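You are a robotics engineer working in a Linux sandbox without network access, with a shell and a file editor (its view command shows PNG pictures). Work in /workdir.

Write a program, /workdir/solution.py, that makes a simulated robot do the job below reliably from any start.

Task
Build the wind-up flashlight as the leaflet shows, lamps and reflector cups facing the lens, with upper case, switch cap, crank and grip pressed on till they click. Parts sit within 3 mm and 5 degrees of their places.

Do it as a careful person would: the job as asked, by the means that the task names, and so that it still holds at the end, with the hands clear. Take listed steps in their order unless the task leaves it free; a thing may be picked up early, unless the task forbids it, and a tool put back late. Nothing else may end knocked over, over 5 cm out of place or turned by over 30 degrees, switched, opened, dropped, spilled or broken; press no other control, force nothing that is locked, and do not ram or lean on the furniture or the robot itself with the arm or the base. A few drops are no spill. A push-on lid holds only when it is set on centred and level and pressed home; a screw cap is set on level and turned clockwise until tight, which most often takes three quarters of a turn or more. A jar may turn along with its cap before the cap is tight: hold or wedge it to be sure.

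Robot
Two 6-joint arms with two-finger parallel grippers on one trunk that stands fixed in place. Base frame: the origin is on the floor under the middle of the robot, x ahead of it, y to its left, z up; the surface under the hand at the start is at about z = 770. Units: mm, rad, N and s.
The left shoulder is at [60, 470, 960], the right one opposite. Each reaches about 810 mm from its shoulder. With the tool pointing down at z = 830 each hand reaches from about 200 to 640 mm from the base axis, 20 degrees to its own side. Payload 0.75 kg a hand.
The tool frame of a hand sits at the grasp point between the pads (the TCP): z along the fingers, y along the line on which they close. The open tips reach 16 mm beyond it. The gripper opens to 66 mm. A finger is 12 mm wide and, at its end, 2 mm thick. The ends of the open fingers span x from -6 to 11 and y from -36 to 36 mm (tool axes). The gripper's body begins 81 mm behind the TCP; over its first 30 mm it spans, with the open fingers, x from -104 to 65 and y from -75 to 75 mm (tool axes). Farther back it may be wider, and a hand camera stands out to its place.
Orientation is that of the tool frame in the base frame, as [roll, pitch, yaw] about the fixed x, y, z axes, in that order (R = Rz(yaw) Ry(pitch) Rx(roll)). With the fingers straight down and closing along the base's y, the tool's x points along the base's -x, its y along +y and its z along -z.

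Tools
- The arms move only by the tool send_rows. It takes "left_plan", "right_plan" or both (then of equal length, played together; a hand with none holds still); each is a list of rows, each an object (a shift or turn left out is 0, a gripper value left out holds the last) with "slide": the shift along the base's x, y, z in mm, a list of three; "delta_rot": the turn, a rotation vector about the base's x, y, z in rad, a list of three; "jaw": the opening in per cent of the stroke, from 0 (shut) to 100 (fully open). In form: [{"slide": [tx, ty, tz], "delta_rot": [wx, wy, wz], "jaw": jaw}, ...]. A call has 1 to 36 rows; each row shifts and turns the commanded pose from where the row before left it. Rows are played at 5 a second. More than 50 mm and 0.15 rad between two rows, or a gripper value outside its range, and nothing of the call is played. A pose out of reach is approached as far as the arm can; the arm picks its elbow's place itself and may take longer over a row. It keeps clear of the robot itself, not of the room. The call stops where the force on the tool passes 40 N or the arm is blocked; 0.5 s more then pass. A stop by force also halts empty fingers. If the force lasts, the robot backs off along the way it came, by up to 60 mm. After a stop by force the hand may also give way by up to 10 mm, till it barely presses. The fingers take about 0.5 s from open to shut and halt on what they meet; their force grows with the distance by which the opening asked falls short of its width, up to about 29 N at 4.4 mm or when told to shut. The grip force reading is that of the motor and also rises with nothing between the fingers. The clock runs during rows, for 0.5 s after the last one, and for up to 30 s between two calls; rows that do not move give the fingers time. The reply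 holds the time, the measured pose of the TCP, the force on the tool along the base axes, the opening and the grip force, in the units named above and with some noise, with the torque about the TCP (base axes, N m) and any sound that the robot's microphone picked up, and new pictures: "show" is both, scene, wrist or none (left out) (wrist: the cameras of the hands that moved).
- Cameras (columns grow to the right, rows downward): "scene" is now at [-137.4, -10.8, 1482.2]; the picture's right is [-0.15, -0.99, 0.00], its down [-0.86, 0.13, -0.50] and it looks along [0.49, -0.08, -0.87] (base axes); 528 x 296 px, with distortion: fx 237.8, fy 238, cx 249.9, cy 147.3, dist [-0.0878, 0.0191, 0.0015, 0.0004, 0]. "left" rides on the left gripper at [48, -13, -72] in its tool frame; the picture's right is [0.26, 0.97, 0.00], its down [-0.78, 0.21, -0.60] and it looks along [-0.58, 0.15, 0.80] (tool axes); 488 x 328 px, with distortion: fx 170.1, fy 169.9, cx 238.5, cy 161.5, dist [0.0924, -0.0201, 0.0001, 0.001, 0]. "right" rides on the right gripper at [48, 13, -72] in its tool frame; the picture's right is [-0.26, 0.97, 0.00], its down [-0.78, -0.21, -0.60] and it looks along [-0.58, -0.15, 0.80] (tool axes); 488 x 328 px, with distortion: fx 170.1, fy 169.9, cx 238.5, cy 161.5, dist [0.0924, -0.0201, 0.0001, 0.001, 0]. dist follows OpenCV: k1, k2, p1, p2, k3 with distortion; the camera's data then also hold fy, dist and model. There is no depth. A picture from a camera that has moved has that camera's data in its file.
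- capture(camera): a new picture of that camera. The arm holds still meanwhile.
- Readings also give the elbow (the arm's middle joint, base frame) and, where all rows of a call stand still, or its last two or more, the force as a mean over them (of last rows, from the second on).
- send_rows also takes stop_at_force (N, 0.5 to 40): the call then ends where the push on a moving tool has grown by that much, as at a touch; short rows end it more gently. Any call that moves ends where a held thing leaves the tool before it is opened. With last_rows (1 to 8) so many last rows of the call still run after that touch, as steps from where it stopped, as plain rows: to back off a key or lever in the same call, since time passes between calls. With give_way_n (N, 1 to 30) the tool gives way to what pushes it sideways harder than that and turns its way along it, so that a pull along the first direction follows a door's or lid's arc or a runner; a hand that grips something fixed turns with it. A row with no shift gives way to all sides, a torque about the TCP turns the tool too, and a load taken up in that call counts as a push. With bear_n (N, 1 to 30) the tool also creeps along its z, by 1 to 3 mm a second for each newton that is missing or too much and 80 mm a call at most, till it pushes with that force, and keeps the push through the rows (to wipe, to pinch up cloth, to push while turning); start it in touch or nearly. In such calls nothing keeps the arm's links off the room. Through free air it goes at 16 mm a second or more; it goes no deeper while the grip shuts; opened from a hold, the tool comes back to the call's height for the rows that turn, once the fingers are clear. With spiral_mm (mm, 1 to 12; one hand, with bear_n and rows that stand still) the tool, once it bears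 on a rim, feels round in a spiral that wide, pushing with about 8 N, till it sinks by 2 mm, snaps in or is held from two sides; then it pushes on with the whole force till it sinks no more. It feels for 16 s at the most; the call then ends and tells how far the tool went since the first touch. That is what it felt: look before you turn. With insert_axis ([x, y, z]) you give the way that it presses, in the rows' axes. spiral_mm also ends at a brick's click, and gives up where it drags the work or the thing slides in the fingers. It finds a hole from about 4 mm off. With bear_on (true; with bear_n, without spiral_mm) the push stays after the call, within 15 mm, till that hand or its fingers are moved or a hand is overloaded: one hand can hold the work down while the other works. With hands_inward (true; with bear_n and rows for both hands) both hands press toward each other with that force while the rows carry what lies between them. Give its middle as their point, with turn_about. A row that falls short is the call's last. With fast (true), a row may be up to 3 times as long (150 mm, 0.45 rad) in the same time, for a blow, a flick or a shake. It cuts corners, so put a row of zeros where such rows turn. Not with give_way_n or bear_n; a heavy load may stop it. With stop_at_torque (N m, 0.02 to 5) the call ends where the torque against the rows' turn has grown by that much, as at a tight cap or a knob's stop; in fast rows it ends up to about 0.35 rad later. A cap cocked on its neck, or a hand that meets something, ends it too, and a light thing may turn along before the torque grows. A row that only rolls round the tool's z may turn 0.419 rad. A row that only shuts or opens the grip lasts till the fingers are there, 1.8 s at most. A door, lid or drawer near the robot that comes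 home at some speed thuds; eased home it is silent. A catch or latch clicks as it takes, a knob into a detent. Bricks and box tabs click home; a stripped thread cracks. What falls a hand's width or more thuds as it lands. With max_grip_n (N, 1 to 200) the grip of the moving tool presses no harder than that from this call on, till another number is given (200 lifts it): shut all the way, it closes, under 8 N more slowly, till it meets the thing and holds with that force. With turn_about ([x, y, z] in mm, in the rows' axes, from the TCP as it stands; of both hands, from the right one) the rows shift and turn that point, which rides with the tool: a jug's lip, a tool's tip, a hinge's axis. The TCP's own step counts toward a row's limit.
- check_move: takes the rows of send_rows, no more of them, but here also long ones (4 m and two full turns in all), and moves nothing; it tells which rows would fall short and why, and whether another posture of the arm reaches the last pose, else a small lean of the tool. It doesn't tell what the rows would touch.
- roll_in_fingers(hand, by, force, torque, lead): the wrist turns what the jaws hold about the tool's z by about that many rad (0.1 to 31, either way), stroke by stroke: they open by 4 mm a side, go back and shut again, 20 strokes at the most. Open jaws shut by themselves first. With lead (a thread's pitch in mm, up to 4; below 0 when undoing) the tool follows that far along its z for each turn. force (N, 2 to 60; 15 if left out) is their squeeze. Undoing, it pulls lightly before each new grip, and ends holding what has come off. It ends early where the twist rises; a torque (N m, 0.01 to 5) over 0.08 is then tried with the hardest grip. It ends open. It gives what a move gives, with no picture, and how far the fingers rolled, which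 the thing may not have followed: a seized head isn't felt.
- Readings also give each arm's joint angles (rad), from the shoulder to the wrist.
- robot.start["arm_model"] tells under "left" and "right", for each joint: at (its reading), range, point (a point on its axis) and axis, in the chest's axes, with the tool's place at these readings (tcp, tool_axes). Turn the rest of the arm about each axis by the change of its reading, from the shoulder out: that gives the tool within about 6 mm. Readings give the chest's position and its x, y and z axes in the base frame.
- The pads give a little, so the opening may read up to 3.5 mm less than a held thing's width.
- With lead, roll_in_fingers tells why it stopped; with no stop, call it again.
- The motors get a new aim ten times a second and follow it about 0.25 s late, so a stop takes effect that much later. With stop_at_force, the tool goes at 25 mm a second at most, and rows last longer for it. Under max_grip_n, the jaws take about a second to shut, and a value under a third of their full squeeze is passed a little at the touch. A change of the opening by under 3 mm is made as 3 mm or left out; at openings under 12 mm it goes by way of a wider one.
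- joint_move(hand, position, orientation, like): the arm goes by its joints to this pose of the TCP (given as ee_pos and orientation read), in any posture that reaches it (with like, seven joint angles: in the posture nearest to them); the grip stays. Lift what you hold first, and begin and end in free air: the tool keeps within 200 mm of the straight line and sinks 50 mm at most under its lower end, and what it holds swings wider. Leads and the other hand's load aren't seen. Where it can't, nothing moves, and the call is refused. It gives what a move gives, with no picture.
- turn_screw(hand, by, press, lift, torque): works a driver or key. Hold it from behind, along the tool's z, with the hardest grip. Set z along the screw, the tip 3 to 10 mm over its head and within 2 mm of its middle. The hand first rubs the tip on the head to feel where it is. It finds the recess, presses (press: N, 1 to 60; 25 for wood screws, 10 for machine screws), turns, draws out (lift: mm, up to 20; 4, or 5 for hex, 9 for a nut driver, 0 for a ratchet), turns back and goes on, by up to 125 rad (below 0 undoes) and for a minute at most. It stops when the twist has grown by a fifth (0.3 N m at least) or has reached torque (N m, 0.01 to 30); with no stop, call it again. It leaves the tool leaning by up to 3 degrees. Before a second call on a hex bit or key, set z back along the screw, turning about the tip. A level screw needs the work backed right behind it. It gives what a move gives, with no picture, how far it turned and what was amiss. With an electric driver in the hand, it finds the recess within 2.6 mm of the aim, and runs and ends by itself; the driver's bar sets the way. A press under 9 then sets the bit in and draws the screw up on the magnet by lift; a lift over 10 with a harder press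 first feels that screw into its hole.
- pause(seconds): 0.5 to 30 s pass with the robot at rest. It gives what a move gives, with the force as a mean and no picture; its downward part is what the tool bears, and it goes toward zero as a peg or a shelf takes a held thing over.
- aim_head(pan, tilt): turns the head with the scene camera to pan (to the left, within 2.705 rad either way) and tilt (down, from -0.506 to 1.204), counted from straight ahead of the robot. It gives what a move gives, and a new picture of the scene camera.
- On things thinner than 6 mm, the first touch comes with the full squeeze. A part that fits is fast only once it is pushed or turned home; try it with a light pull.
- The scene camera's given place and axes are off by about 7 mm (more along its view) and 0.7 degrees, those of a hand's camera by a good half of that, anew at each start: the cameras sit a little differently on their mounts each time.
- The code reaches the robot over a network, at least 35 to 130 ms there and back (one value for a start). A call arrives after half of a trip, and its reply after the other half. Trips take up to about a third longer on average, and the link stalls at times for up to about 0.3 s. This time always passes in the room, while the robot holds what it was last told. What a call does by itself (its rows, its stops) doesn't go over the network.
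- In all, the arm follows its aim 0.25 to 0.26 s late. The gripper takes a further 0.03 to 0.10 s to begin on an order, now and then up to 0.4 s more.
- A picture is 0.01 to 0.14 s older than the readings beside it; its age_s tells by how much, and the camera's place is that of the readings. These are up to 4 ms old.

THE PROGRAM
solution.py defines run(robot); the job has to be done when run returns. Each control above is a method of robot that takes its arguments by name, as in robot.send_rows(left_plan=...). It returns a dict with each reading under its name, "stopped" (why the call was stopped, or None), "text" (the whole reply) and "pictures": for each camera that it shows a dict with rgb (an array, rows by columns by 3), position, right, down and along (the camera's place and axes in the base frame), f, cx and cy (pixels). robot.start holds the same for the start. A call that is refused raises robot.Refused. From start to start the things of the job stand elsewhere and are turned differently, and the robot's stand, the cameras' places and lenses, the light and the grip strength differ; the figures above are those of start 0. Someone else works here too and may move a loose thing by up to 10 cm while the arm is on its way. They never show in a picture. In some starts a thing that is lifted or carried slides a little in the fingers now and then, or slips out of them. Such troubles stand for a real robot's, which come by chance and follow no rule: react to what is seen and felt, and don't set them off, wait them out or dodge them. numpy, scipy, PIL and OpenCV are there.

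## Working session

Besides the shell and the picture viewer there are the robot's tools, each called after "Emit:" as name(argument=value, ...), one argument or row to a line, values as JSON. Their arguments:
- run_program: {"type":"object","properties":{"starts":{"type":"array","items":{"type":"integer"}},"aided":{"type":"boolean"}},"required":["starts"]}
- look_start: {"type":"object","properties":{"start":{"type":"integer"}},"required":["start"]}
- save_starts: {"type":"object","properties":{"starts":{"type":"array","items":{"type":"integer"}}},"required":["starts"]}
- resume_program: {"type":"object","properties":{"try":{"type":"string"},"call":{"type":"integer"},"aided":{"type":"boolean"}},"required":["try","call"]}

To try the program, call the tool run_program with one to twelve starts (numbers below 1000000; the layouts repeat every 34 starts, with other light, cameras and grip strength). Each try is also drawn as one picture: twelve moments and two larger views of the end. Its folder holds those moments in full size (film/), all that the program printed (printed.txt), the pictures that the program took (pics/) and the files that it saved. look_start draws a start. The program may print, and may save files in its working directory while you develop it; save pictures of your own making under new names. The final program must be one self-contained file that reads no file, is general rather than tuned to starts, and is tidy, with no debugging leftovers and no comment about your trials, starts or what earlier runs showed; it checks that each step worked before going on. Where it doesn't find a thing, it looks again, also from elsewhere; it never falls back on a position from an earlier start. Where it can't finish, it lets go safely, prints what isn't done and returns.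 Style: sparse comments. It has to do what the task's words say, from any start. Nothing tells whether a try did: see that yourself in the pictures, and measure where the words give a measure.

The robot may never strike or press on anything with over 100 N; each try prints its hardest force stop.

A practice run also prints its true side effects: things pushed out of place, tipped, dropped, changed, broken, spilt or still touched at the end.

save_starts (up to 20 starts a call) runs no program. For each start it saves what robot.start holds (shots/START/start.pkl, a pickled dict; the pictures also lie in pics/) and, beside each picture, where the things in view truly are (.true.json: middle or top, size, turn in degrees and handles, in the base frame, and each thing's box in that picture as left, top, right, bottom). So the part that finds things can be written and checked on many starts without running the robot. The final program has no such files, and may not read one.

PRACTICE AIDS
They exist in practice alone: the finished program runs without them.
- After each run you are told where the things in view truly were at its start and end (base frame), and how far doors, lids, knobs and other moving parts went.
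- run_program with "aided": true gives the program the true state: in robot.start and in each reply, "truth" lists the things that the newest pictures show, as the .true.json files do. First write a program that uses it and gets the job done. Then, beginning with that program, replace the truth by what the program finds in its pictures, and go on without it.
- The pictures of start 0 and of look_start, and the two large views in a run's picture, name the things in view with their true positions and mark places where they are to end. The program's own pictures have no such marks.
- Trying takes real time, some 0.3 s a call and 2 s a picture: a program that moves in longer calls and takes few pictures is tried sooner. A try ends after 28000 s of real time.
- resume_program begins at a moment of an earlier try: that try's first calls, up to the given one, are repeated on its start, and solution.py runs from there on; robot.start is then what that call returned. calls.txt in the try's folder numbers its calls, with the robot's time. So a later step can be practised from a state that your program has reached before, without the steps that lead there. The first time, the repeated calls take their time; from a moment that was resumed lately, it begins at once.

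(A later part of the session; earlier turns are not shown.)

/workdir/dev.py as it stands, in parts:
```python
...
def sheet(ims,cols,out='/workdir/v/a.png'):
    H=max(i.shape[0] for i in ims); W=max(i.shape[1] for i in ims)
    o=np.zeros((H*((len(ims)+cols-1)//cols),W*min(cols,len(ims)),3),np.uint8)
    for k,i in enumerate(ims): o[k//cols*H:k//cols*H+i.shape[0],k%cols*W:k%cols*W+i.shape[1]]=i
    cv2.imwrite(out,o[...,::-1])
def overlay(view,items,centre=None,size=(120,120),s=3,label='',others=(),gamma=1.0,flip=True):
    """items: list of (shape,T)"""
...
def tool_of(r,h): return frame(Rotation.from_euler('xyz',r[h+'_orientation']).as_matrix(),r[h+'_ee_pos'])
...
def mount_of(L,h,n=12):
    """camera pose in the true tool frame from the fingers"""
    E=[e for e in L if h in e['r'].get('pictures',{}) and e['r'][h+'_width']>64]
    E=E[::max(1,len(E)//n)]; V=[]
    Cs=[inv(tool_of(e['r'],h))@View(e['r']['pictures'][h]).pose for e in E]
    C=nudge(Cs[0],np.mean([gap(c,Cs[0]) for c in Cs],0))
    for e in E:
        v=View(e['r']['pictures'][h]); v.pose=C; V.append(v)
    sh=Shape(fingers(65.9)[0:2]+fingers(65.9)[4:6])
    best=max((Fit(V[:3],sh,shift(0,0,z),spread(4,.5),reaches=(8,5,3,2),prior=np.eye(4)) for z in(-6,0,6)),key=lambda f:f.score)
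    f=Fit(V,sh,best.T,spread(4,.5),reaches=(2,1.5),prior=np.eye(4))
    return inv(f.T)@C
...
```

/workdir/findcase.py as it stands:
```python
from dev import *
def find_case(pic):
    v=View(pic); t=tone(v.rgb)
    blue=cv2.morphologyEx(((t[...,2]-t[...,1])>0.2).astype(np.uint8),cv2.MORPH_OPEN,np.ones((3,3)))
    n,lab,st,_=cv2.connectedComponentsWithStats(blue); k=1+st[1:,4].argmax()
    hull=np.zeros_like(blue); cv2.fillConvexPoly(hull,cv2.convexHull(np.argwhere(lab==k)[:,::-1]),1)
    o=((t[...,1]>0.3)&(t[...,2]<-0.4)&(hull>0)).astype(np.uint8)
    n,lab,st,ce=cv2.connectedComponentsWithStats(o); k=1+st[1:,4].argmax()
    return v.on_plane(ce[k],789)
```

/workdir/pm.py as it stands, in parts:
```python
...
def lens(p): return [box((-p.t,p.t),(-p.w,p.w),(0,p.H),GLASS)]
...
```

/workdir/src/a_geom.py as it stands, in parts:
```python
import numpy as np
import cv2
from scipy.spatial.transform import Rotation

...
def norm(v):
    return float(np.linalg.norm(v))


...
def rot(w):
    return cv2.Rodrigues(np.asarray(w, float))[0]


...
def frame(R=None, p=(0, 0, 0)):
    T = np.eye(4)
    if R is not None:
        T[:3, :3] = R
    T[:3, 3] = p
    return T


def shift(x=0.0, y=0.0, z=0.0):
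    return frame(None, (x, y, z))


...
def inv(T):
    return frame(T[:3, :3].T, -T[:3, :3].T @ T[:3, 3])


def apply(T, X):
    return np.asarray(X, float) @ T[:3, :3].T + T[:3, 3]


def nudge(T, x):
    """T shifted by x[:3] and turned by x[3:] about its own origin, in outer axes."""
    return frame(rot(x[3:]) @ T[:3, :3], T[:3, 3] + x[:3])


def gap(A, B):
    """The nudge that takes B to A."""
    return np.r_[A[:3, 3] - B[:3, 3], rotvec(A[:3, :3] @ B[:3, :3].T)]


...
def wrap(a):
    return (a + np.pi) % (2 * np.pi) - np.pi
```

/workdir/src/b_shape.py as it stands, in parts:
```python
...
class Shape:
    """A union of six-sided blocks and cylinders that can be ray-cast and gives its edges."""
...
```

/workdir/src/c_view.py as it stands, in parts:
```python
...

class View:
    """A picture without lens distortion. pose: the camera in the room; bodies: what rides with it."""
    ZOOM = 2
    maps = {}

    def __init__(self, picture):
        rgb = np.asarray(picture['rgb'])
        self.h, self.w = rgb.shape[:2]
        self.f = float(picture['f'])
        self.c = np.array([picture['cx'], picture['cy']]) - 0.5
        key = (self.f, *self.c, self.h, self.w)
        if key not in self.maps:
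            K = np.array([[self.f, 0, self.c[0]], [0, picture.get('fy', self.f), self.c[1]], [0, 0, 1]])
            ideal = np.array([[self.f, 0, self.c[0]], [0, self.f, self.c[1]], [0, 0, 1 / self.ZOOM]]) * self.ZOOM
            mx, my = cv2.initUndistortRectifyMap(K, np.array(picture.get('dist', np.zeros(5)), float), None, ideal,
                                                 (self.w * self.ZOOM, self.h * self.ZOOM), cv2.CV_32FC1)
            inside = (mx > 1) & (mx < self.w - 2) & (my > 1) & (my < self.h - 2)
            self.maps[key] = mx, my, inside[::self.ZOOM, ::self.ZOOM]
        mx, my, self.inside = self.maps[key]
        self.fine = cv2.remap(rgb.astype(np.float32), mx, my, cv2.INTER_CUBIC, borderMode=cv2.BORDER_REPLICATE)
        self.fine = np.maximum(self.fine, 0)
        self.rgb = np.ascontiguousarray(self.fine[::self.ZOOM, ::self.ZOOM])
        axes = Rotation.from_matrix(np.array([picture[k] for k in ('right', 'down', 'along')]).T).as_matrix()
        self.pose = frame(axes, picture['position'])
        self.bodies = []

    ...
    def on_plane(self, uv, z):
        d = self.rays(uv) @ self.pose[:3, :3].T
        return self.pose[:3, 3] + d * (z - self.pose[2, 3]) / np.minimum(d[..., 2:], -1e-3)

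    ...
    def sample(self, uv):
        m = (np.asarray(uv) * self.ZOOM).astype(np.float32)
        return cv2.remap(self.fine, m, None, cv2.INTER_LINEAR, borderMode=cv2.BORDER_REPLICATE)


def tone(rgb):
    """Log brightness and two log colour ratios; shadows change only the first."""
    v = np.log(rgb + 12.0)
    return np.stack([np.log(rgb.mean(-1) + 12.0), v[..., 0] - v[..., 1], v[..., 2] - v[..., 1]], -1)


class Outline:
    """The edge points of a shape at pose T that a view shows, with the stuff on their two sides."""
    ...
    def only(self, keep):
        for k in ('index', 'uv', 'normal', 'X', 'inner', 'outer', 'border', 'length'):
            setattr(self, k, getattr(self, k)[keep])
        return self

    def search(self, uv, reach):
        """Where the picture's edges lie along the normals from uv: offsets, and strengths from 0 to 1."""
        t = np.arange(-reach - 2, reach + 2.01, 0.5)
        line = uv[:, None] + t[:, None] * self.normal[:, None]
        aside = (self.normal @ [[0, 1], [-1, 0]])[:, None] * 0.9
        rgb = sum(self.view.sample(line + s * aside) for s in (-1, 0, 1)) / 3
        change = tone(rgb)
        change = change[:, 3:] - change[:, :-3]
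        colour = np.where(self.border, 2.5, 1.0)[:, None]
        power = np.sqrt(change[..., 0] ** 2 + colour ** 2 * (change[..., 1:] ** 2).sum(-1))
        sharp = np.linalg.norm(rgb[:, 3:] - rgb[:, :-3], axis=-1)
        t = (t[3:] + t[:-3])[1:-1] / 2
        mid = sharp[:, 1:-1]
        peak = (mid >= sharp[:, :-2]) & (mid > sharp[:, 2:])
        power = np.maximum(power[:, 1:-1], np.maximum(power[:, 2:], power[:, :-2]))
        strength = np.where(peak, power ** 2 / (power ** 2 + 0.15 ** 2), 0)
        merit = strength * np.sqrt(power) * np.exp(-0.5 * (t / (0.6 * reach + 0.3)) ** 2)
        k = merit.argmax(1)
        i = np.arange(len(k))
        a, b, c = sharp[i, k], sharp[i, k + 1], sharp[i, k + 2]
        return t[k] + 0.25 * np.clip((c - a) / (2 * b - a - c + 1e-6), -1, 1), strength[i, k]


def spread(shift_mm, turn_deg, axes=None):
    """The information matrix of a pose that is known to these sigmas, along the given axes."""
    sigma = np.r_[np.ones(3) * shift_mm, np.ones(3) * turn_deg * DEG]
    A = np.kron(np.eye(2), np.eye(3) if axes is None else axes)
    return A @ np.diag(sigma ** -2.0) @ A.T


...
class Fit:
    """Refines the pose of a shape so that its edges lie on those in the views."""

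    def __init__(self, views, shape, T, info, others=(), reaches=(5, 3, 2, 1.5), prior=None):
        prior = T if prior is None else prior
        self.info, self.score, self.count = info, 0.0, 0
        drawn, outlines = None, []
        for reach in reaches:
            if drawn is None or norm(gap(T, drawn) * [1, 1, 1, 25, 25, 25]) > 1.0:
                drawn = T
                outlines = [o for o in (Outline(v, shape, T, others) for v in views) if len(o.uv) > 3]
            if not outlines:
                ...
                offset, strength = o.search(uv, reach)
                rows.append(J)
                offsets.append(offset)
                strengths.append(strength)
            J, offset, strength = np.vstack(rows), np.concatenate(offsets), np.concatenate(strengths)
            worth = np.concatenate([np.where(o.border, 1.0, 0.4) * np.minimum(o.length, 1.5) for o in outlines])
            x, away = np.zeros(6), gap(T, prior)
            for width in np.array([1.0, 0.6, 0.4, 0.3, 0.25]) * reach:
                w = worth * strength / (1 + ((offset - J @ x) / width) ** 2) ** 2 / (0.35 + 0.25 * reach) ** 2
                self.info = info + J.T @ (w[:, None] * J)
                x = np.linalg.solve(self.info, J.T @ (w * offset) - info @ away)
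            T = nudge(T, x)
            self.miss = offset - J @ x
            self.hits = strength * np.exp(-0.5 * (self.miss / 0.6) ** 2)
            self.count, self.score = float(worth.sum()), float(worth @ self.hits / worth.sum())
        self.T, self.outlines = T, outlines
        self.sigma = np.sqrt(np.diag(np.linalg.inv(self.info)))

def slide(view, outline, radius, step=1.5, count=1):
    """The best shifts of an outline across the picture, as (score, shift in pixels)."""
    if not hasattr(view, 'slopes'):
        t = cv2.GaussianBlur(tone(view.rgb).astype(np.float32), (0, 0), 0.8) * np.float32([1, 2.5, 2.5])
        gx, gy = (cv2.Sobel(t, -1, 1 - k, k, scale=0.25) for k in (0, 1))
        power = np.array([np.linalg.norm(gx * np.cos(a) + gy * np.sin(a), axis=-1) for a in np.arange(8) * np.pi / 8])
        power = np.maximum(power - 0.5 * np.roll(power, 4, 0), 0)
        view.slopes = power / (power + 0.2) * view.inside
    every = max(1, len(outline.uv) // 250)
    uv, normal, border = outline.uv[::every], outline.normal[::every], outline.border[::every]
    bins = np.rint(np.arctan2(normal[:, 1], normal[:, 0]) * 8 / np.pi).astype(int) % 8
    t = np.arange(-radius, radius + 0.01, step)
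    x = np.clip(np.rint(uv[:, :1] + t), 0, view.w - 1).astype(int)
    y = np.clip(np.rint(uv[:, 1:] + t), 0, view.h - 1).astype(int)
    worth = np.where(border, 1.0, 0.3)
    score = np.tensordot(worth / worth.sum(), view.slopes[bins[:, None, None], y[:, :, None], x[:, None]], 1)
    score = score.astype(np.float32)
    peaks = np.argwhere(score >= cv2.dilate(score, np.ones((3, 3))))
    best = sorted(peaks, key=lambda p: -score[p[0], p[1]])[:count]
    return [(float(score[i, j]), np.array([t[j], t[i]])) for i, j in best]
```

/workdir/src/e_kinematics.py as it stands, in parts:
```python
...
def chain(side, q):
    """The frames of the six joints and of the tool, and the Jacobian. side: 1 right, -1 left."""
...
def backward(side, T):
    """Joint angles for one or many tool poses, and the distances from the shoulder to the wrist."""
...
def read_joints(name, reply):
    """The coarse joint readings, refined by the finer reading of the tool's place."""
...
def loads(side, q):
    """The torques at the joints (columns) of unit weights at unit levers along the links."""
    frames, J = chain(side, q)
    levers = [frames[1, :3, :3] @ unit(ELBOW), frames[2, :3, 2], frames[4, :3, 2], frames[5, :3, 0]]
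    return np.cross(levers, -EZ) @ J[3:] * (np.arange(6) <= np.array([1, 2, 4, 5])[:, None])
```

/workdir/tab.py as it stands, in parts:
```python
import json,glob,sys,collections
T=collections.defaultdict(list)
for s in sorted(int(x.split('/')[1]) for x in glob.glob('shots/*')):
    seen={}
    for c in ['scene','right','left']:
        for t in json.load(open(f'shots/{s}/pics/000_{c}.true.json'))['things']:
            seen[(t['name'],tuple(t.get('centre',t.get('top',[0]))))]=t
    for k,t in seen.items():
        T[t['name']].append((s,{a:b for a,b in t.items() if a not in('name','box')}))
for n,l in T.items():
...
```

```bash
cd /workdir; python - <<'E'
import re
s=open('src/c_view.py').read()
s=s.replace('''class View:
    """A picture without lens distortion. pose: the camera in the room; bodies: what rides with it."""
    ZOOM = 2
    maps = {}

    def __init__(self, picture):
        rgb = np.asarray(picture['rgb'])
''','''# For each stuff: its two log colour ratios, their spread, and its range of log brightness against the mat's.
LOOKS = {TABLE: (0.07, -0.14, 0.06, -2.2, -0.1), MAT: (-0.22, 0.14, 0.055, -1.4, 0.3), WOOD: (0.2, -0.43, 0.08, -1.5, 0.5),
         ORANGE: (0.58, -0.85, 0.13, -1.5, 0.5), STEEL: (-0.03, 0.0, 0.16, -2.0, 0.7), BRASS: (0.18, -0.65, 0.15, -1.7, 0.5),
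         GREEN: (-0.56, -0.48, 0.12, -1.8, 0.3), WHITE: (0.02, -0.08, 0.08, -0.7, 0.8), YELLOW: (0.1, -0.95, 0.15, -1.2, 0.6),
         RED: (0.92, -0.15, 0.12, -1.5, 0.4), CYAN: (-0.7, 0.2, 0.1, -1.3, 0.6), BLACK: (0.0, -0.03, 0.06, -2.6, 0.0),
         GREY: (0.01, -0.04, 0.06, -1.0, 0.7), GLASS: (-0.1, 0.02, 0.12, -0.9, 0.5), HOLE: (0.0, 0.0, 0.3, -3.0, 0.3),
         FINGER: (0.03, -0.09, 0.07, -2.6, -0.5)}
MAT_TONE = np.array([5.15, *LOOKS[MAT][:2]])


def tone(rgb):
    """Log brightness and two log colour ratios; shadows change only the first."""
    rgb = np.asarray(rgb, np.float32) + 12
    v = np.log(rgb)
    return np.stack([np.log((rgb[..., 0] + rgb[..., 1] + rgb[..., 2]) / 3), v[..., 0] - v[..., 1], v[..., 2] - v[..., 1]], -1)


def likeness(tones, stuff):
    """From 0 to 1: how well tones suit a stuff, in any shade and somewhat paler or deeper."""
    u, v, width, dark, bright = LOOKS[stuff]
    light = tones[..., 0] - float(MAT_TONE[0])
    depth = np.clip((tones[..., 1] * u + tones[..., 2] * v) / (u * u + v * v + 1e-6), 0.6, 1.35)
    off = ((tones[..., 1] - depth * u) ** 2 + (tones[..., 2] - depth * v) ** 2) / width ** 2
    return np.exp(-0.5 * (off + ((light - np.clip(light, dark, bright)) / 0.2) ** 2))


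def white_balance(picture):
    """Gains that bring the blue mat, which must be in the picture, to its usual colour."""
    tones = tone(cv2.blur(np.asarray(picture['rgb']), (3, 3)))
    blue = tones[(tones[..., 2] - tones[..., 1] > 0.16) & (tones[..., 1] < -0.08) & (tones[..., 2] > -0.08)]
    if len(blue) < 500:
        return None
    lit = blue[blue[:, 0] >= np.median(blue[:, 0])]
    off = MAT_TONE - np.median(lit, 0)
    return np.exp(1.08 * (np.array([off[1], 0, off[2]]) + off[0] - (off[1] + off[2]) / 3))


class View:
    """A picture without lens distortion. pose: the camera in the room; bodies: what rides with it."""
    ZOOM = 2
    maps = {}

    def __init__(self, picture, gains=1.0):
        rgb = np.asarray(picture['rgb'], np.uint8)
''')
s=s.replace('''        self.fine = cv2.remap(rgb.astype(np.float32), mx, my, cv2.INTER_CUBIC, borderMode=cv2.BORDER_REPLICATE)
        self.fine = np.maximum(self.fine, 0)
        self.rgb = np.ascontiguousarray(self.fine[::self.ZOOM, ::self.ZOOM])
''','''        self.fine = cv2.remap(rgb, mx, my, cv2.INTER_CUBIC, borderMode=cv2.BORDER_REPLICATE)
        self.gains = np.float32(gains)
        self.tones = tone(self.fine[::self.ZOOM, ::self.ZOOM] * self.gains)
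        self.likenesses, self.slopes = {}, None
''')
s=s.replace('''        return cv2.remap(self.fine, m, None, cv2.INTER_LINEAR, borderMode=cv2.BORDER_REPLICATE)


def tone(rgb):
    """Log brightness and two log colour ratios; shadows change only the first."""
    v = np.log(rgb + 12.0)
    return np.stack([np.log(rgb.mean(-1) + 12.0), v[..., 0] - v[..., 1], v[..., 2] - v[..., 1]], -1)
''','''        return cv2.remap(self.fine, m, None, cv2.INTER_LINEAR, borderMode=cv2.BORDER_REPLICATE) * self.gains

    def like(self, stuff):
        if stuff not in self.likenesses:
            self.likenesses[stuff] = likeness(cv2.GaussianBlur(self.tones, (3, 3), 0.6), stuff).astype(np.float16)
        return self.likenesses[stuff]

    def suits(self, stuff, uv):
        """The likeness at pixels uv, each row of them to its own stuff."""
        x, y = (np.clip(np.rint(uv[..., k]), 0, n - 1).astype(int) for k, n in enumerate((self.w, self.h)))
        result = np.ones(x.shape, np.float32)
        for s in set(stuff) - {VOID}:
            result[stuff == s] = self.like(s)[y[stuff == s], x[stuff == s]]
        return result
''')
s=s.replace('''    def search(self, uv, reach):''','''    def agreement(self, uv):
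        """How well the colours beside places uv (a row for each point) suit the point's two sides."""
        out = 1.5 * self.normal[:, None]
        inner, outer = self.view.suits(self.inner, uv - out), self.view.suits(self.outer, uv + out)
        return (0.2 + 0.8 * inner) * (0.35 + 0.65 * outer)

    def search(self, uv, reach):''')
s=s.replace('''        strength = np.where(peak, power ** 2 / (power ** 2 + 0.15 ** 2), 0)
''','''        strength = np.where(peak, power ** 2 / (power ** 2 + 0.15 ** 2), 0)
        strength = strength * self.agreement(uv[:, None] + t[:, None] * self.normal[:, None])
''')
i=s.index('def slide(')
s=s[:i]+'''def slide(outline, radius, step=1.5, count=1):
    """The best shifts of an outline across its picture, as (score, shift in pixels)."""
    view = outline.view
    if view.slopes is None:
        t = cv2.GaussianBlur(view.tones, (0, 0), 0.8) * np.float32([1, 2.5, 2.5])
        gx, gy = (cv2.Sobel(t, -1, 1 - k, k, scale=0.25) for k in (0, 1))
        xx, xy, yy = ((a * b).sum(-1) for a, b in ((gx, gx), (gx, gy), (gy, gy)))
        turns = [(np.float32(np.cos(a)), np.float32(np.sin(a))) for a in np.arange(8) * np.pi / 8]
        power = np.sqrt(np.abs([xx * c * c + 2 * xy * c * s + yy * s * s for c, s in turns]))
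        power = np.maximum(power - 0.5 * np.roll(power, 4, 0), 0)
        view.slopes = (power / (power + 0.15) * view.inside).astype(np.float16)
    outline = copy(outline).only(np.linspace(0, len(outline.uv) - 1, min(len(outline.uv), 150)).astype(int))
    bins = np.rint(np.arctan2(outline.normal[:, 1], outline.normal[:, 0]) * 8 / np.pi).astype(int) % 8
    t = np.arange(-radius, radius + 0.01, step)
    uv = (outline.uv[:, None] + np.stack(np.meshgrid(t, t), -1).reshape(-1, 2)).astype(np.float32)
    x, y = (np.clip(np.rint(uv[..., k]), 0, n - 1).astype(int) for k, n in enumerate((view.w, view.h)))
    worth = np.where(outline.border, 1.0, 0.3)
    score = (worth / worth.sum()) @ (view.slopes[bins[:, None], y, x] * outline.agreement(uv))
    score = score.reshape(len(t), len(t)).astype(np.float32)
    peaks = np.argwhere(score >= cv2.dilate(score, np.ones((3, 3))))
    best = sorted(peaks, key=lambda p: -score[p[0], p[1]])[:count]
    return [(float(score[i, j]), np.array([t[j], t[i]])) for i, j in best]


def hunt(views, shape, T, info, others=(), tries=1, prior=None):
    """A fit from a rough pose: it starts from several likely poses, each slid to where it suits a view best."""
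    doubt = np.linalg.inv(info)
    draws = np.random.default_rng(0).multivariate_normal(np.zeros(6), doubt, tries)
    draws[0] = 0
    starts = []
    for k, x in enumerate(draws):
        S = nudge(T, x)
        outline = Outline(views[k % len(views)], shape, S, others)
        if len(outline.uv) < 8:
            continue
        middle = apply(S, outline.X.mean(0))
        to_cam = inv(outline.view.pose)
        P = apply(to_cam, middle)
        H = np.c_[np.eye(2), -P[:2] / P[2]] * outline.view.f / P[2] @ to_cam[:3, :3]
        H = H @ np.c_[np.eye(3), np.cross(np.eye(3), middle - S[:3, 3]).T]
        blur = H @ doubt @ H.T
        radius = np.clip(3 * np.sqrt(np.linalg.eigvalsh(blur)[-1]), 3, 60)
        centre = -H @ x
        outline.uv = outline.uv + centre
        score, d = slide(outline, radius, max(1.5, radius / 16))[0]
        starts.append((score, nudge(S, doubt @ H.T @ np.linalg.solve(blur, d + centre))))
    starts = [S for _, S in sorted(starts, key=lambda s: -s[0])[:(tries + 3) // 4]] or [T]
    fits = [Fit(views, shape, S, info, others, (6, 4, 3, 2, 1.5), T if prior is None else prior) for S in starts]
    return max(fits, key=lambda f: f.score)
'''
open('src/c_view.py','w').write(s)
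s=open('src/a_geom.py').read()
s=s.replace('import numpy as np\nimport cv2\n','from copy import copy\n\nimport cv2\nimport numpy as np\n')
open('src/a_geom.py','w').write(s)
E
cat > src/d_models.py <<'E'


# ---------------------------------------------------------------- the hand and the bench

def fingers(width):
    sections = [(16, -4.4, 5.3, 0, 1.5), (-6, -12.4, 9.4, 2.2, 11.9), (-40, -24.9, 17.5, 5.6, 23.1),
                (-44, -25, 24, 6, 25), (-70, -25, 27, 8, 28)]
    return [dict(stuff=FINGER, corners=np.array([[s[1 + i], side * (width / 2 + s[3 + j]), s[0]]
                                                 for s in pair for j in (0, 1) for i in (0, 1)]))
            for pair in zip(sections, sections[1:]) for side in (-1, 1)]


# The bench has its origin under the middle of the lower case, on the mat; x points to the lens.
MAT_X, MAT_Y, MAT_THICK, TABLE_Z = (-279.5, 279.5), (-170, 49.5), 9.0, 770.0
FLOOR, WALL = 3.2, 19.4
POSTS = [(-32, 17.1, 24.2), (-8, 21.8, 28.7), (18.1, 26.3, 33.1)]
HOLDERS = 135, 195


def lower_case():
    pieces = [box((-75, 75), (-28, 28), (0, FLOOR), ORANGE), box((-75, -72), (-28, 28), (0, WALL), ORANGE),
              rod(14.2, (FLOOR, 8.3), ORANGE, (-52, 0), 12.4)]
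    for s in (-1, 1):
        pieces += [box((-75, 75), (s * 28, s * 25), (0, WALL), ORANGE), rod(9.5, (FLOOR, 8.3), ORANGE, (34.1, s * 15.2), 7.9)]
        pieces += [box(x, (s * 20.7, s * 27), (FLOOR, 17.6), ORANGE) for x in ((46.3, 48.3), (52.3, 54.3), (67.3, 69.2), (73.2, 75))]
    for x, shoulder_z, top in POSTS:
        pieces += [rod(3.5, (FLOOR, shoulder_z), ORANGE, (x, 0)), rod(1.3, (shoulder_z, top), STEEL, (x, 0))]
    return pieces


def fixtures():
    pieces = [box(MAT_X, MAT_Y, (-MAT_THICK, 0), MAT)]
    for s in (-1, 1):
        pieces += [box((s * 75.9, s * 83.8), (-36.8, 36.8), (0, 6.3), WOOD)]
        pieces += [box((s * 20, s * 83.8), (t * 28.9, t * 36.8), (0, 6.3), WOOD) for t in (-1, 1)]
        pieces += [box((x + s * 1.9, x + s * 7), (-20, 20), (0, 8.5), WOOD) for x in HOLDERS]
    return pieces
E
cat >> src/e_kinematics.py <<'E'


class Calibration:
    """What the readings of one arm miss, learnt from its pictures of the bench by a Kalman filter."""
    OFFSET, LOCAL, FLANGE, BASE, SAG = slice(0, 6), slice(6, 12), slice(12, 18), slice(18, 21), slice(21, 45)
    SIGMA = np.r_[0.02, 0.015, 0.015, [0.035] * 3, [0.0015] * 3, [0.003] * 3, [5] * 3, [0.02] * 3, 8, 8, 3, [0.008] * 24]

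    def __init__(self, side):
        self.side, self.error, self.doubt = side, np.zeros(45), np.diag(self.SIGMA ** 2)
        self.last = None

    def flange(self):
        return nudge(np.eye(4), self.error[self.FLANGE])

    def tool(self, q, about=None):
        """The true pose of the tool at readings q; with about, also how that point moves with the errors."""
        e, load = self.error, loads(self.side, q)
        frames, J = chain(self.side, q + e[self.OFFSET] + e[self.LOCAL] + (load * e[self.SAG].reshape(4, 6)).sum(0))
        T = shift(*e[self.BASE]) @ frames[6] @ self.flange()
        if about is None:
            return T
        H = np.c_[J, J, np.kron(np.eye(2), frames[6, :3, :3]), np.eye(6, 3), np.tile(J, 4) * load.ravel()]
        H[:3] += np.cross(H[3:].T, about - frames[6, :3, 3] - e[self.BASE]).T
        return T, H

    def rough_joints(self, T):
        q, far = backward(self.side, shift(*-self.error[self.BASE]) @ T @ inv(self.flange()))
        return q - self.error[self.OFFSET], far

    def joints(self, T):
        q = self.rough_joints(T)[0]
        for _ in range(3):
            q = q + wrap(self.rough_joints(T)[0] - self.rough_joints(self.tool(q))[0])
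        return q

    def expect(self, q, about):
        """The tool's pose at q and its covariance about a point. Local errors fade as the joints move."""
        if self.last is not None:
            keep = np.ones(45)
            keep[self.LOCAL] = np.exp(-np.abs(q - self.last) / 0.3 - norm(q - self.last) / 0.8 - 0.02)
            self.error *= keep
            self.doubt = self.doubt * np.outer(keep, keep) + np.diag((1 - keep ** 2) * self.SIGMA ** 2)
        self.last = q
        T, H = self.tool(q, about)
        return T, H @ self.doubt @ H.T + np.diag([0.15] * 3 + [0.001] * 3) ** 2

    def learn(self, q, about, T, doubt):
        """Takes in the tool's pose T at q with its covariance, as found by a fit that began with expect()."""
        for turn_no in range(2):
            guess, H = self.tool(q, about)
            if not turn_no:
                before = H @ self.doubt @ H.T + np.diag([0.15] * 3 + [0.001] * 3) ** 2
                gain = self.doubt @ H.T @ np.linalg.inv(before)
            lever = shift(*apply(inv(T), about))
            self.error = self.error + gain @ gap(T @ lever, guess @ lever)
        self.doubt = self.doubt - gain @ (before - doubt) @ gain.T
E
sed -i 's/^    v=View(pic); t=tone(v.rgb)/    v=View(pic); t=v.tones/' findcase.py
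python - <<'E'
import re
s=open('/workdir/dev.py').read()
s=s.replace("sh=Shape(fingers(65.9)[0:2]+fingers(65.9)[4:6])","sh=Shape(fingers(65.9)[0:4])")
s+='''
import json
LAY=json.load(open('/workdir/layouts.json'))
def case_of(s):
    b=LAY[str(s%34)]
    if 'lamp board' in b: c=b['lamp board'][0]['centre']; return frame(rot([0,0,-np.pi/2]),[c[0],c[1]+135,779])
    c=b['front lens'][0]['centre']; return frame(rot([0,0,-np.pi/2]),[c[0],c[1]+195,779])
U=np.array([1,1,1,57.3,57.3,57.3])
'''
open('/workdir/dev.py','w').write(s)
E
cat > t13.py <<'E'
from dev import *
ims=[]
for s in(10,29,24,9):
    L=pickle.load(open(f'runs/009_start{s}/log.pkl','rb'))
    for h in('left','right'):
        E=[e for e in L if h in e['r'].get('pictures',{}) and e['tag']=='survey']
        P=[e['r']['pictures'][h] for e in E]
        G=[white_balance(p) for p in P]; g=np.median([x for x in G if x is not None],0)
        Cs=[inv(tool_of(e['r'],h))@View(p).pose for e,p in zip(E,P)]
        C=nudge(Cs[0],np.mean([gap(c,Cs[0]) for c in Cs],0))
        sh=Shape(fingers(65.9)[0:4]); t0=time.time()
        v=View({**P[0],'rgb':np.mean([p['rgb'] for p in P],0)},g); v.pose=C
        inf=spread(4,.8)
        f=hunt([v],sh,np.eye(4),inf,tries=16)
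        V=[View(p,g) for p in P]
        for x in V: x.pose=C
        f2=Fit(V,sh,f.T,inf,reaches=(2,1.5,1.5),prior=np.eye(4))
        print(s,h,g,C[:3,3],'f %.0f'%v.f,'%.2f %.2f'%(f.score,f2.score),gap(f.T,np.eye(4))*U,gap(f2.T,np.eye(4))*U,'%.1f'%(time.time()-t0))
        ims.append(overlay(v,[(sh,f2.T)],(244,200),(400,250),1.2))
sheet(ims,4)
E
OMP_NUM_THREADS=1 python t13.py
```

```text
10 left [0.96 1.01 1.1 ] [ 47.61 -12.8  -72.4 ] f 170 0.48 0.35 [-0.47  0.87  0.38  0.4  -0.55  0.38] [-0.49  0.81  0.55  0.39 -0.5   0.3 ] 0.3
10 right [0.95 0.95 1.01] [ 48.26  13.22 -72.3 ] f 170 0.46 0.35 [ 6.2   1.5   3.24 -0.43  0.41 -0.2 ] [ 6.21  1.5   3.23 -0.43  0.45 -0.2 ] 0.3
29 left [1.   1.   1.05] [ 48.31 -13.59 -72.48] f 170 0.49 0.35 [-0.51  2.12  6.14 -0.06 -0.19  0.32] [-0.54  2.1   6.28 -0.06 -0.18  0.3 ] 0.3
29 right [0.95 0.94 1.  ] [ 48.08  12.86 -72.25] f 170 0.40 0.33 [ 6.97  3.23 -3.79  0.11  0.21  0.23] [ 6.93  3.26 -3.76 -0.02  0.1   0.21] 0.3
24 left [0.94 0.99 1.1 ] [ 47.57 -12.8  -72.53] f 170 0.49 0.35 [-2.21  3.78  1.92  0.08 -0.14  0.52] [-2.19  3.76  2.07  0.09  0.01  0.51] 0.3
24 right [0.94 0.96 1.05] [ 48.33  13.17 -72.42] f 170 0.45 0.38 [-1.54  1.59  2.28 -0.25 -0.06 -0.39] [-1.51  1.57  2.21 -0.29 -0.04 -0.42] 0.3
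9 left [0.86 0.87 0.94] [ 47.86 -12.03 -72.54] f 170 0.48 0.34 [ 3.52  1.37 -3.75 -0.06  0.01  0.1 ] [ 3.51  1.34 -3.6  -0.    0.1   0.14] 0.3
9 right [1.01 1.01 1.06] [ 48.69  13.03 -72.33] f 170 0.46 0.37 [ 3.35  2.54 -0.03  0.28 -0.25 -0.31] [ 3.37  2.55  0.03  0.4  -0.18 -0.24] 0.3
```

View /workdir/v/a.png

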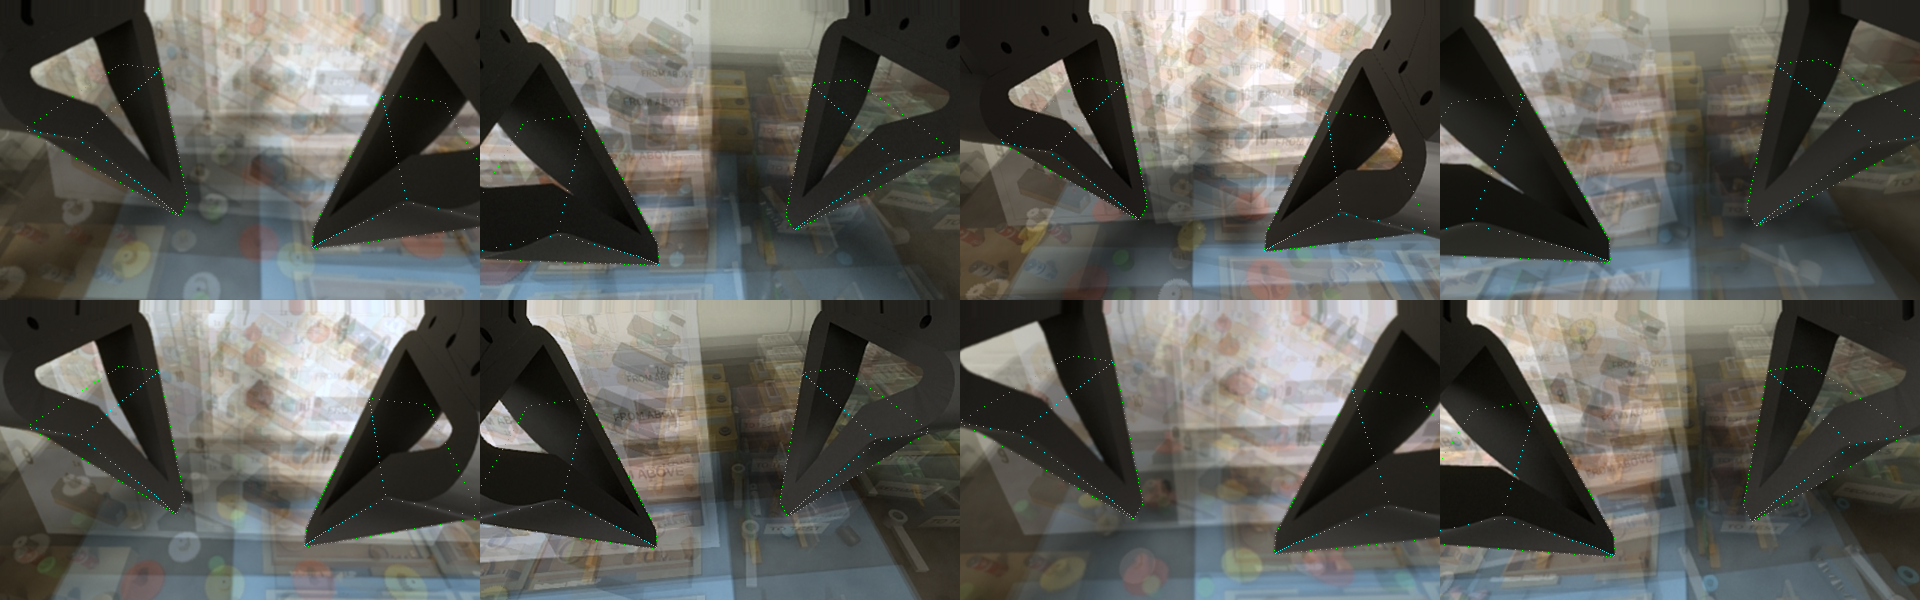

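```bash
cd /workdir; python - <<'E'
s=open('src/c_view.py').read()
s=s.replace("reaches=(5, 3, 2, 1.5), prior=None):","reaches=(5, 3, 2, 1.5), prior=None, trust=0.3):")
s=s.replace("w = worth * strength / (1 +","w = trust * worth * strength / (1 +")
open('src/c_view.py','w').write(s)
E
cat > t14.py <<'E'
from dev import *
BENCH=Shape(fixtures()+lower_case(),3.0); TOP=Shape([box((-900,900),(-300,600),(-40,-MAT_THICK),TABLE)],1000)
def find_bench(pic):
    gains=white_balance(pic); v=View(pic,gains)
    blue=cv2.morphologyEx((v.like(MAT)>0.4).astype(np.uint8),cv2.MORPH_OPEN,np.ones((3,3)))
    n,lab,st,_=cv2.connectedComponentsWithStats(blue); k=1+st[1:,4].argmax()
    hull=cv2.convexHull(np.argwhere(lab==k)[:,::-1]); inside=cv2.fillConvexPoly(np.zeros_like(blue),hull,1)
    n,lab,st,ce=cv2.connectedComponentsWithStats(((v.like(ORANGE)>0.4)&(inside>0)).astype(np.uint8)); k=1+st[1:,4].argmax()
    case=v.on_plane(ce[k],789); c,size,a=cv2.minAreaRect(v.on_plane(hull[:,0],779)[:,:2].astype(np.float32))
    yaw=(a+(90 if size[1]>size[0] else 0))*DEG
    if (case[:2]-c)@[-np.sin(yaw),np.cos(yaw)]<0: yaw+=np.pi
    T=frame(rot(EZ*yaw),[*case[:2],779])
    f=hunt([v],BENCH,T,spread([12,12,6],[.7,.7,3]),[(TOP,T)],8)
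    return T,f
for s in(10,29,24,9):
    L=pickle.load(open(f'runs/009_start{s}/log.pkl','rb')); TC=case_of(s)
    T,f=find_bench([e for e in L if e['tag']=='scene'][0]['r']['pictures']['scene']); print('bench',gap(T,TC)*U,gap(f.T,TC)*U,'%.2f'%f.score)
    B=frame(rot(EZ*np.arctan2(f.T[1,0],f.T[0,0])),[*f.T[:2,3],779])
    for h in('left','right'):
        E=[e for e in L if h in e['r'].get('pictures',{}) and e['tag']=='survey']
        P=[e['r']['pictures'][h] for e in E]
        G=[white_balance(p) for p in P]; g=np.median([x for x in G if x is not None],0)
        Cs=[inv(tool_of(e['r'],h))@View(p).pose for e,p in zip(E,P)]
        C=nudge(Cs[0],np.mean([gap(c,Cs[0]) for c in Cs],0))
        v=View({**P[0],'rgb':np.mean([p['rgb'] for p in P],0)},g); v.pose=C
        mount=inv(hunt([v],Shape(fingers(65.9)[0:4]),np.eye(4),spread(4,.6),tries=16).T)@C
        cal=Calibration(1 if h=='right' else -1); out=[]; t0=time.time()
        for e in [E[1],E[0]]+E[2:]+[e for e in L if h in e['r'].get('pictures',{}) and e['tag']=='case']:
            q=read_joints(h,e['r']); T,S=cal.expect(q,B[:3,3])
            v=View(e['r']['pictures'][h],g); v.pose=T@mount; v.bodies=[(Shape(fingers(65.9)),inv(mount))]
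            f=hunt([v],BENCH,B,np.linalg.inv(S),[(TOP,B)],24 if cal.error[0]==0 else 4)
            T2=B@inv(f.T)@T; cal.learn(q,B[:3,3],T2,np.linalg.inv(f.info)); d=gap(f.T,B)
            out.append('%.2f/%.1f/%.1f'%(f.score,norm(gap(T2,T)[:3]),np.sqrt(d@np.linalg.solve(S,d))))
        print(s,h,' '.join(out),'t %.1f'%(time.time()-t0)); print('    ',cal.error[:6]*1e3,cal.error[12:18]*U,cal.error[18:21])
E
OMP_NUM_THREADS=1 python t14.py
```

```text
bench [-3.55 13.47  0.    0.    0.   -0.07] [-3.9  12.67 -3.57  0.13 -0.07 -0.22] 0.37
10 left 0.55/21.1/1.8 0.41/1.3/0.9 0.45/0.8/0.6 0.50/1.7/1.0 0.50/0.4/0.4 0.42/0.4/0.5 0.22/8.2/1.3 0.26/0.9/1.0 0.30/1.0/1.5 0.39/1.5/1.3 0.35/1.6/1.4 0.34/0.8/1.0 0.41/0.8/1.2 0.40/0.9/0.7 0.42/0.3/0.3 0.45/0.3/0.5 0.45/0.4/0.4 0.40/1.9/1.8 0.47/0.7/0.8 0.42/1.1/0.9 0.41/1.1/1.0 0.44/0.8/0.9 t 2.6
     [-3.69 -1.11  1.57 23.22 34.98  6.31] [ 2.65 -0.42  1.62 -0.28  0.03 -0.12] [ 3.96 16.62  2.93]
10 right 0.48/13.9/2.1 0.37/1.3/0.9 0.41/0.5/0.5 0.30/1.1/0.7 0.33/0.3/0.4 0.34/0.8/0.6 0.18/1.0/0.4 0.23/1.1/0.9 0.28/1.3/1.2 0.23/0.9/1.1 0.40/2.1/1.4 0.48/0.2/0.7 0.43/2.0/1.7 0.43/1.6/1.4 0.48/2.8/2.2 0.45/1.9/1.4 0.42/3.2/2.5 0.35/2.5/2.7 0.32/1.8/1.9 0.37/1.0/1.2 0.39/1.3/1.4 0.42/1.5/1.6 t 2.6
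     [  7.24  13.78  -6.85 -41.89   2.66  28.47] [ 4.01  2.53  0.17  0.45 -0.14  0.53] [-7.87 12.69  1.87]
bench [-25.25  -7.64   0.     0.     0.    -0.  ] [-24.15  -6.51  -1.51  -0.     0.15   0.06] 0.30
29 left 0.43/28.2/2.7 0.42/2.8/1.5 0.48/2.3/1.4 0.61/1.0/0.8 0.60/0.0/0.1 0.35/1.1/0.9 0.31/8.9/1.4 0.51/4.3/1.6 0.48/1.2/1.2 0.43/0.9/0.7 0.43/0.6/0.6 0.50/0.5/0.5 0.54/0.9/0.9 0.43/0.1/0.9 0.45/0.3/0.7 0.49/0.5/0.7 0.45/0.1/0.3 0.45/0.1/0.5 0.49/0.3/0.7 0.48/0.6/0.9 0.44/0.4/0.6 0.42/0.2/0.6 t 2.6
     [  9.74   1.9    3.28 -28.84 -25.13  -5.19] [ 3.6  -0.32 -1.5  -0.03 -0.23  0.1 ] [-27.33  -7.53  -0.43]
29 right 0.44/25.9/2.4 0.36/1.7/1.9 0.45/3.5/1.9 0.37/0.8/0.6 0.42/0.1/0.2 0.32/0.6/0.5 0.37/3.1/1.3 0.40/1.1/0.8 0.44/0.7/0.9 0.41/0.4/0.4 0.46/0.9/0.9 0.45/0.4/0.5 0.36/0.8/0.8 0.42/0.9/0.6 0.48/0.8/0.6 0.42/0.4/0.5 0.46/0.2/0.3 0.50/0.4/0.3 0.35/0.7/0.9 0.33/0.6/0.7 0.46/0.8/1.2 0.32/1.5/1.1 t 2.5
     [ -8.44  -1.36   4.04  21.48 -10.8   12.34] [ 3.09  0.35 -1.33  0.04  0.04  0.23] [-24.67  -6.57  -0.33]
bench [14.73 -4.66  0.    0.    0.   -0.01] [13.13 -5.2   4.42 -0.01  0.46  0.  ] 0.36
24 left 0.54/9.9/1.0 0.46/0.6/0.7 0.41/0.8/0.5 0.57/1.4/1.2 0.59/0.3/0.3 0.50/0.3/0.3 0.46/14.3/1.7 0.33/0.7/0.5 0.27/0.3/0.3 0.48/0.6/0.9 0.43/0.6/0.8 0.49/0.2/0.4 0.44/0.9/0.8 0.44/0.7/0.8 0.32/0.8/0.6 0.43/0.5/0.6 0.49/0.5/0.4 0.42/0.1/0.3 0.40/0.7/0.9 0.41/0.8/0.9 0.28/0.2/0.5 0.30/0.4/0.5 t 2.5
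     [-7.05  4.26 -0.86  8.89 10.58 -2.98] [ 3.26 -0.17 -0.89 -0.05 -0.37  0.06] [13.31 -5.87  0.39]
24 right 0.52/10.7/1.9 0.48/0.9/0.8 0.39/1.1/0.6 0.36/1.6/0.9 0.50/0.2/0.3 0.50/0.5/0.4 0.28/12.9/2.3 0.31/18.0/5.3 0.32/2.1/1.6 0.25/1.3/1.6 0.35/2.1/2.0 0.28/0.8/1.0 0.32/4.2/3.5 0.36/2.6/2.4 0.39/1.0/1.2 0.26/0.4/0.9 0.38/3.9/3.9 0.50/1.1/1.5 0.37/2.1/2.3 0.16/2.0/1.5 0.38/3.0/3.7 0.27/4.9/3.8 t 2.7
     [-14.56   1.35  -9.05  33.83   6.55  41.99] [ 0.04 -2.98  8.9  -0.14 -0.17  0.79] [ 7.88 -2.98  5.84]
bench [ 8.76 -6.82  0.    0.    0.   -0.01] [11.4  -5.94 -1.86 -0.14 -0.2   0.7 ] 0.37
9 left 0.40/7.3/1.2 0.39/0.7/0.7 0.32/0.2/0.1 0.43/1.8/0.9 0.45/0.5/0.5 0.42/0.7/0.7 0.30/13.1/1.9 0.35/1.0/0.7 0.29/0.7/0.9 0.26/0.3/0.7 0.28/0.2/0.6 0.25/0.5/0.4 0.40/0.7/0.5 0.39/0.6/0.8 0.34/0.2/0.3 0.32/0.2/0.4 0.35/0.8/0.6 0.43/0.3/0.3 0.35/0.1/0.5 0.33/0.1/0.1 0.27/0.3/0.4 0.27/0.8/1.0 t 2.7
     [ -8.92   0.63   2.31   0.98  27.65 -14.37] [ 3.57 -0.15 -1.19  0.02 -0.29  0.27] [13.99 -9.66  0.54]
9 right 0.54/15.3/1.6 0.39/1.9/1.6 0.40/1.3/1.1 0.34/2.2/1.0 0.51/0.5/0.4 0.44/0.5/0.4 0.32/13.1/1.9 0.28/1.6/1.1 0.33/1.1/0.7 0.32/1.6/1.2 0.26/1.8/1.3 0.33/2.4/1.9 0.32/1.1/0.8 0.35/0.1/0.3 0.40/1.6/1.7 0.39/1.3/1.7 0.42/1.5/1.2 0.46/1.4/1.1 0.49/0.9/0.8 0.42/1.8/1.4 0.49/1.2/1.6 0.40/1.4/1.9 t 2.8
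     [ 0.65  4.7  -3.91 26.97 20.39 10.98] [ 2.63 -2.24 -1.66 -0.57 -0.34  0.21] [19.71 -7.49 -0.83]
```

```bash
cd /workdir; python - <<'E'
s=open('t14.py').read()
s=s.replace("for s in(10,29,24,9):","ims=[]\nfor s in map(int,sys.argv[1].split(',')):").replace("for h in('left','right'):","for h in sys.argv[2].split(','):")
s=s.replace("            out.append(","            if len(sys.argv)>3: print(len(out),q,'%.2f'%f.score,gap(T2,T)*U,f.sigma*U); ims.append(overlay(v,[(BENCH,f.T)],(244,130),(320,220),1.5,str(len(out))))\n            out.append(")
s+="if ims: sheet(ims[6:],4)\n"
open('t14.py','w').write(s)
E
OMP_NUM_THREADS=1 python t14.py 24 right 1
```

```text
bench [14.73 -4.66  0.    0.    0.   -0.01] [13.13 -5.2   4.42 -0.01  0.46  0.  ] 0.36
0 [0.86 0.55 1.26 0.01 1.33 0.61] 0.52 [ 8.62 -6.28  1.1   1.58  1.43 -4.34] [0.2  0.33 0.48 0.18 0.3  0.14]
1 [1.02 0.37 1.56 0.01 1.21 0.76] 0.48 [-0.33 -0.77  0.19 -0.15  0.07 -0.12] [0.17 0.4  0.56 0.18 0.23 0.06]
2 [0.74 0.86 0.71 0.01 1.57 0.49] 0.39 [ 0.03  1.14  0.1   0.05 -0.08  0.06] [0.14 0.22 0.36 0.13 0.25 0.07]
3 [0.47 0.46 1.44 0.01 1.26 0.21] 0.36 [ 1.47  0.61 -0.1   0.01 -0.14 -0.1 ] [0.33 0.33 0.57 0.16 0.32 0.12]
4 [0.58 0.22 1.81 0.01 1.13 0.31] 0.50 [ 0.04  0.11 -0.21 -0.01  0.02  0.02] [0.27 0.3  0.47 0.14 0.28 0.14]
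5 [ 0.73 -0.01  2.09  0.01  1.07  0.46] 0.50 [-0.43  0.21  0.07  0.01  0.01 -0.02] [0.34 0.38 0.88 0.18 0.25 0.12]
6 [ 0.74  0.61  1.5   0.84  0.69 -2.17] 0.28 [ 6.7  10.46 -3.52 -0.32  0.16 -0.04] [0.13 0.6  0.42 0.17 0.32 0.19]
7 [ 1.23  0.94  0.87 -0.6   1.34 -2.18] 0.31 [  8.63 -13.74   7.69  -0.51  -0.55  -0.58] [0.18 0.19 0.33 0.24 0.29 0.14]
8 [ 0.92  0.39  1.6  -0.02  0.65 -1.61] 0.32 [-2.02 -0.04 -0.42 -0.05  0.34  0.04] [0.2  0.62 0.6  0.15 0.22 0.16]
9 [ 0.72  0.66  1.1   0.34  1.13 -1.46] 0.25 [ 1.04 -0.19  0.84  0.03  0.2  -0.14] [0.22 0.71 0.59 0.13 0.18 0.14]
10 [ 0.93  0.59  1.49  0.    0.5  -1.39] 0.35 [-2.1   0.34 -0.07 -0.02  0.2   0.04] [0.12 0.42 0.38 0.13 0.19 0.15]
11 [ 0.89  0.85  0.89  0.08  1.1  -0.93] 0.28 [-0.79  0.16  0.14  0.03  0.12 -0.1 ] [0.14 0.54 0.5  0.12 0.18 0.14]
12 [ 1.14  0.59  1.63 -1.14  0.41 -0.93] 0.32 [-3.41  2.22  1.02  0.38  0.53  0.61] [0.17 0.36 0.3  0.14 0.14 0.1 ]
13 [ 0.94  0.76  1.07 -0.12  1.03 -0.44] 0.36 [-2.44 -0.21 -0.82 -0.04  0.39 -0.12] [0.15 0.4  0.38 0.12 0.16 0.12]
14 [ 0.9   0.72  1.    0.03  1.14 -0.35] 0.39 [ 0.1   0.24  0.97  0.18  0.01 -0.  ] [0.14 0.56 0.37 0.12 0.13 0.1 ]
15 [ 0.61  0.36  1.97  1.24  0.45 -0.32] 0.26 [-0.28 -0.21  0.27  0.11  0.12 -0.19] [0.27 0.21 0.5  0.15 0.23 0.18]
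16 [0.69 0.72 1.05 0.38 1.2  0.24] 0.38 [ 1.74 -3.51  0.36 -0.39 -0.15 -0.18] [0.13 0.2  0.37 0.12 0.16 0.08]
17 [ 0.93  0.66  1.15 -0.03  1.12  1.25] 0.50 [-0.27 -0.72  0.75 -0.15  0.07 -0.03] [0.16 0.18 0.35 0.11 0.16 0.1 ]
18 [0.91 0.48 1.52 0.06 0.62 1.51] 0.37 [ 0.75 -1.95 -0.46 -0.34 -0.   -0.08] [0.21 0.33 0.53 0.13 0.17 0.11]
19 [0.74 0.53 1.69 0.93 0.52 1.96] 0.16 [ 1.32  0.39  1.49  0.21 -0.1   0.06] [0.25 0.45 0.55 0.09 0.17 0.13]
20 [ 1.03  0.49  1.6  -0.42  0.66  2.58] 0.38 [ 0.32 -2.92  0.7  -0.61  0.05 -0.2 ] [0.24 0.27 0.49 0.13 0.14 0.12]
21 [ 0.94  0.83  0.75 -0.01  1.42  2.89] 0.27 [ 2.08 -0.51  4.41  0.39 -0.43  0.17] [0.25 0.29 0.51 0.11 0.14 0.13]
24 right 0.52/10.7/1.9 0.48/0.9/0.8 0.39/1.1/0.6 0.36/1.6/0.9 0.50/0.2/0.3 0.50/0.5/0.4 0.28/12.9/2.3 0.31/18.0/5.3 0.32/2.1/1.6 0.25/1.3/1.6 0.35/2.1/2.0 0.28/0.8/1.0 0.32/4.2/3.5 0.36/2.6/2.4 0.39/1.0/1.2 0.26/0.4/0.9 0.38/3.9/3.9 0.50/1.1/1.5 0.37/2.1/2.3 0.16/2.0/1.5 0.38/3.0/3.7 0.27/4.9/3.8 t 3.2
     [-14.56   1.35  -9.05  33.83   6.55  41.99] [ 0.04 -2.98  8.9  -0.14 -0.17  0.79] [ 7.88 -2.98  5.84]
```

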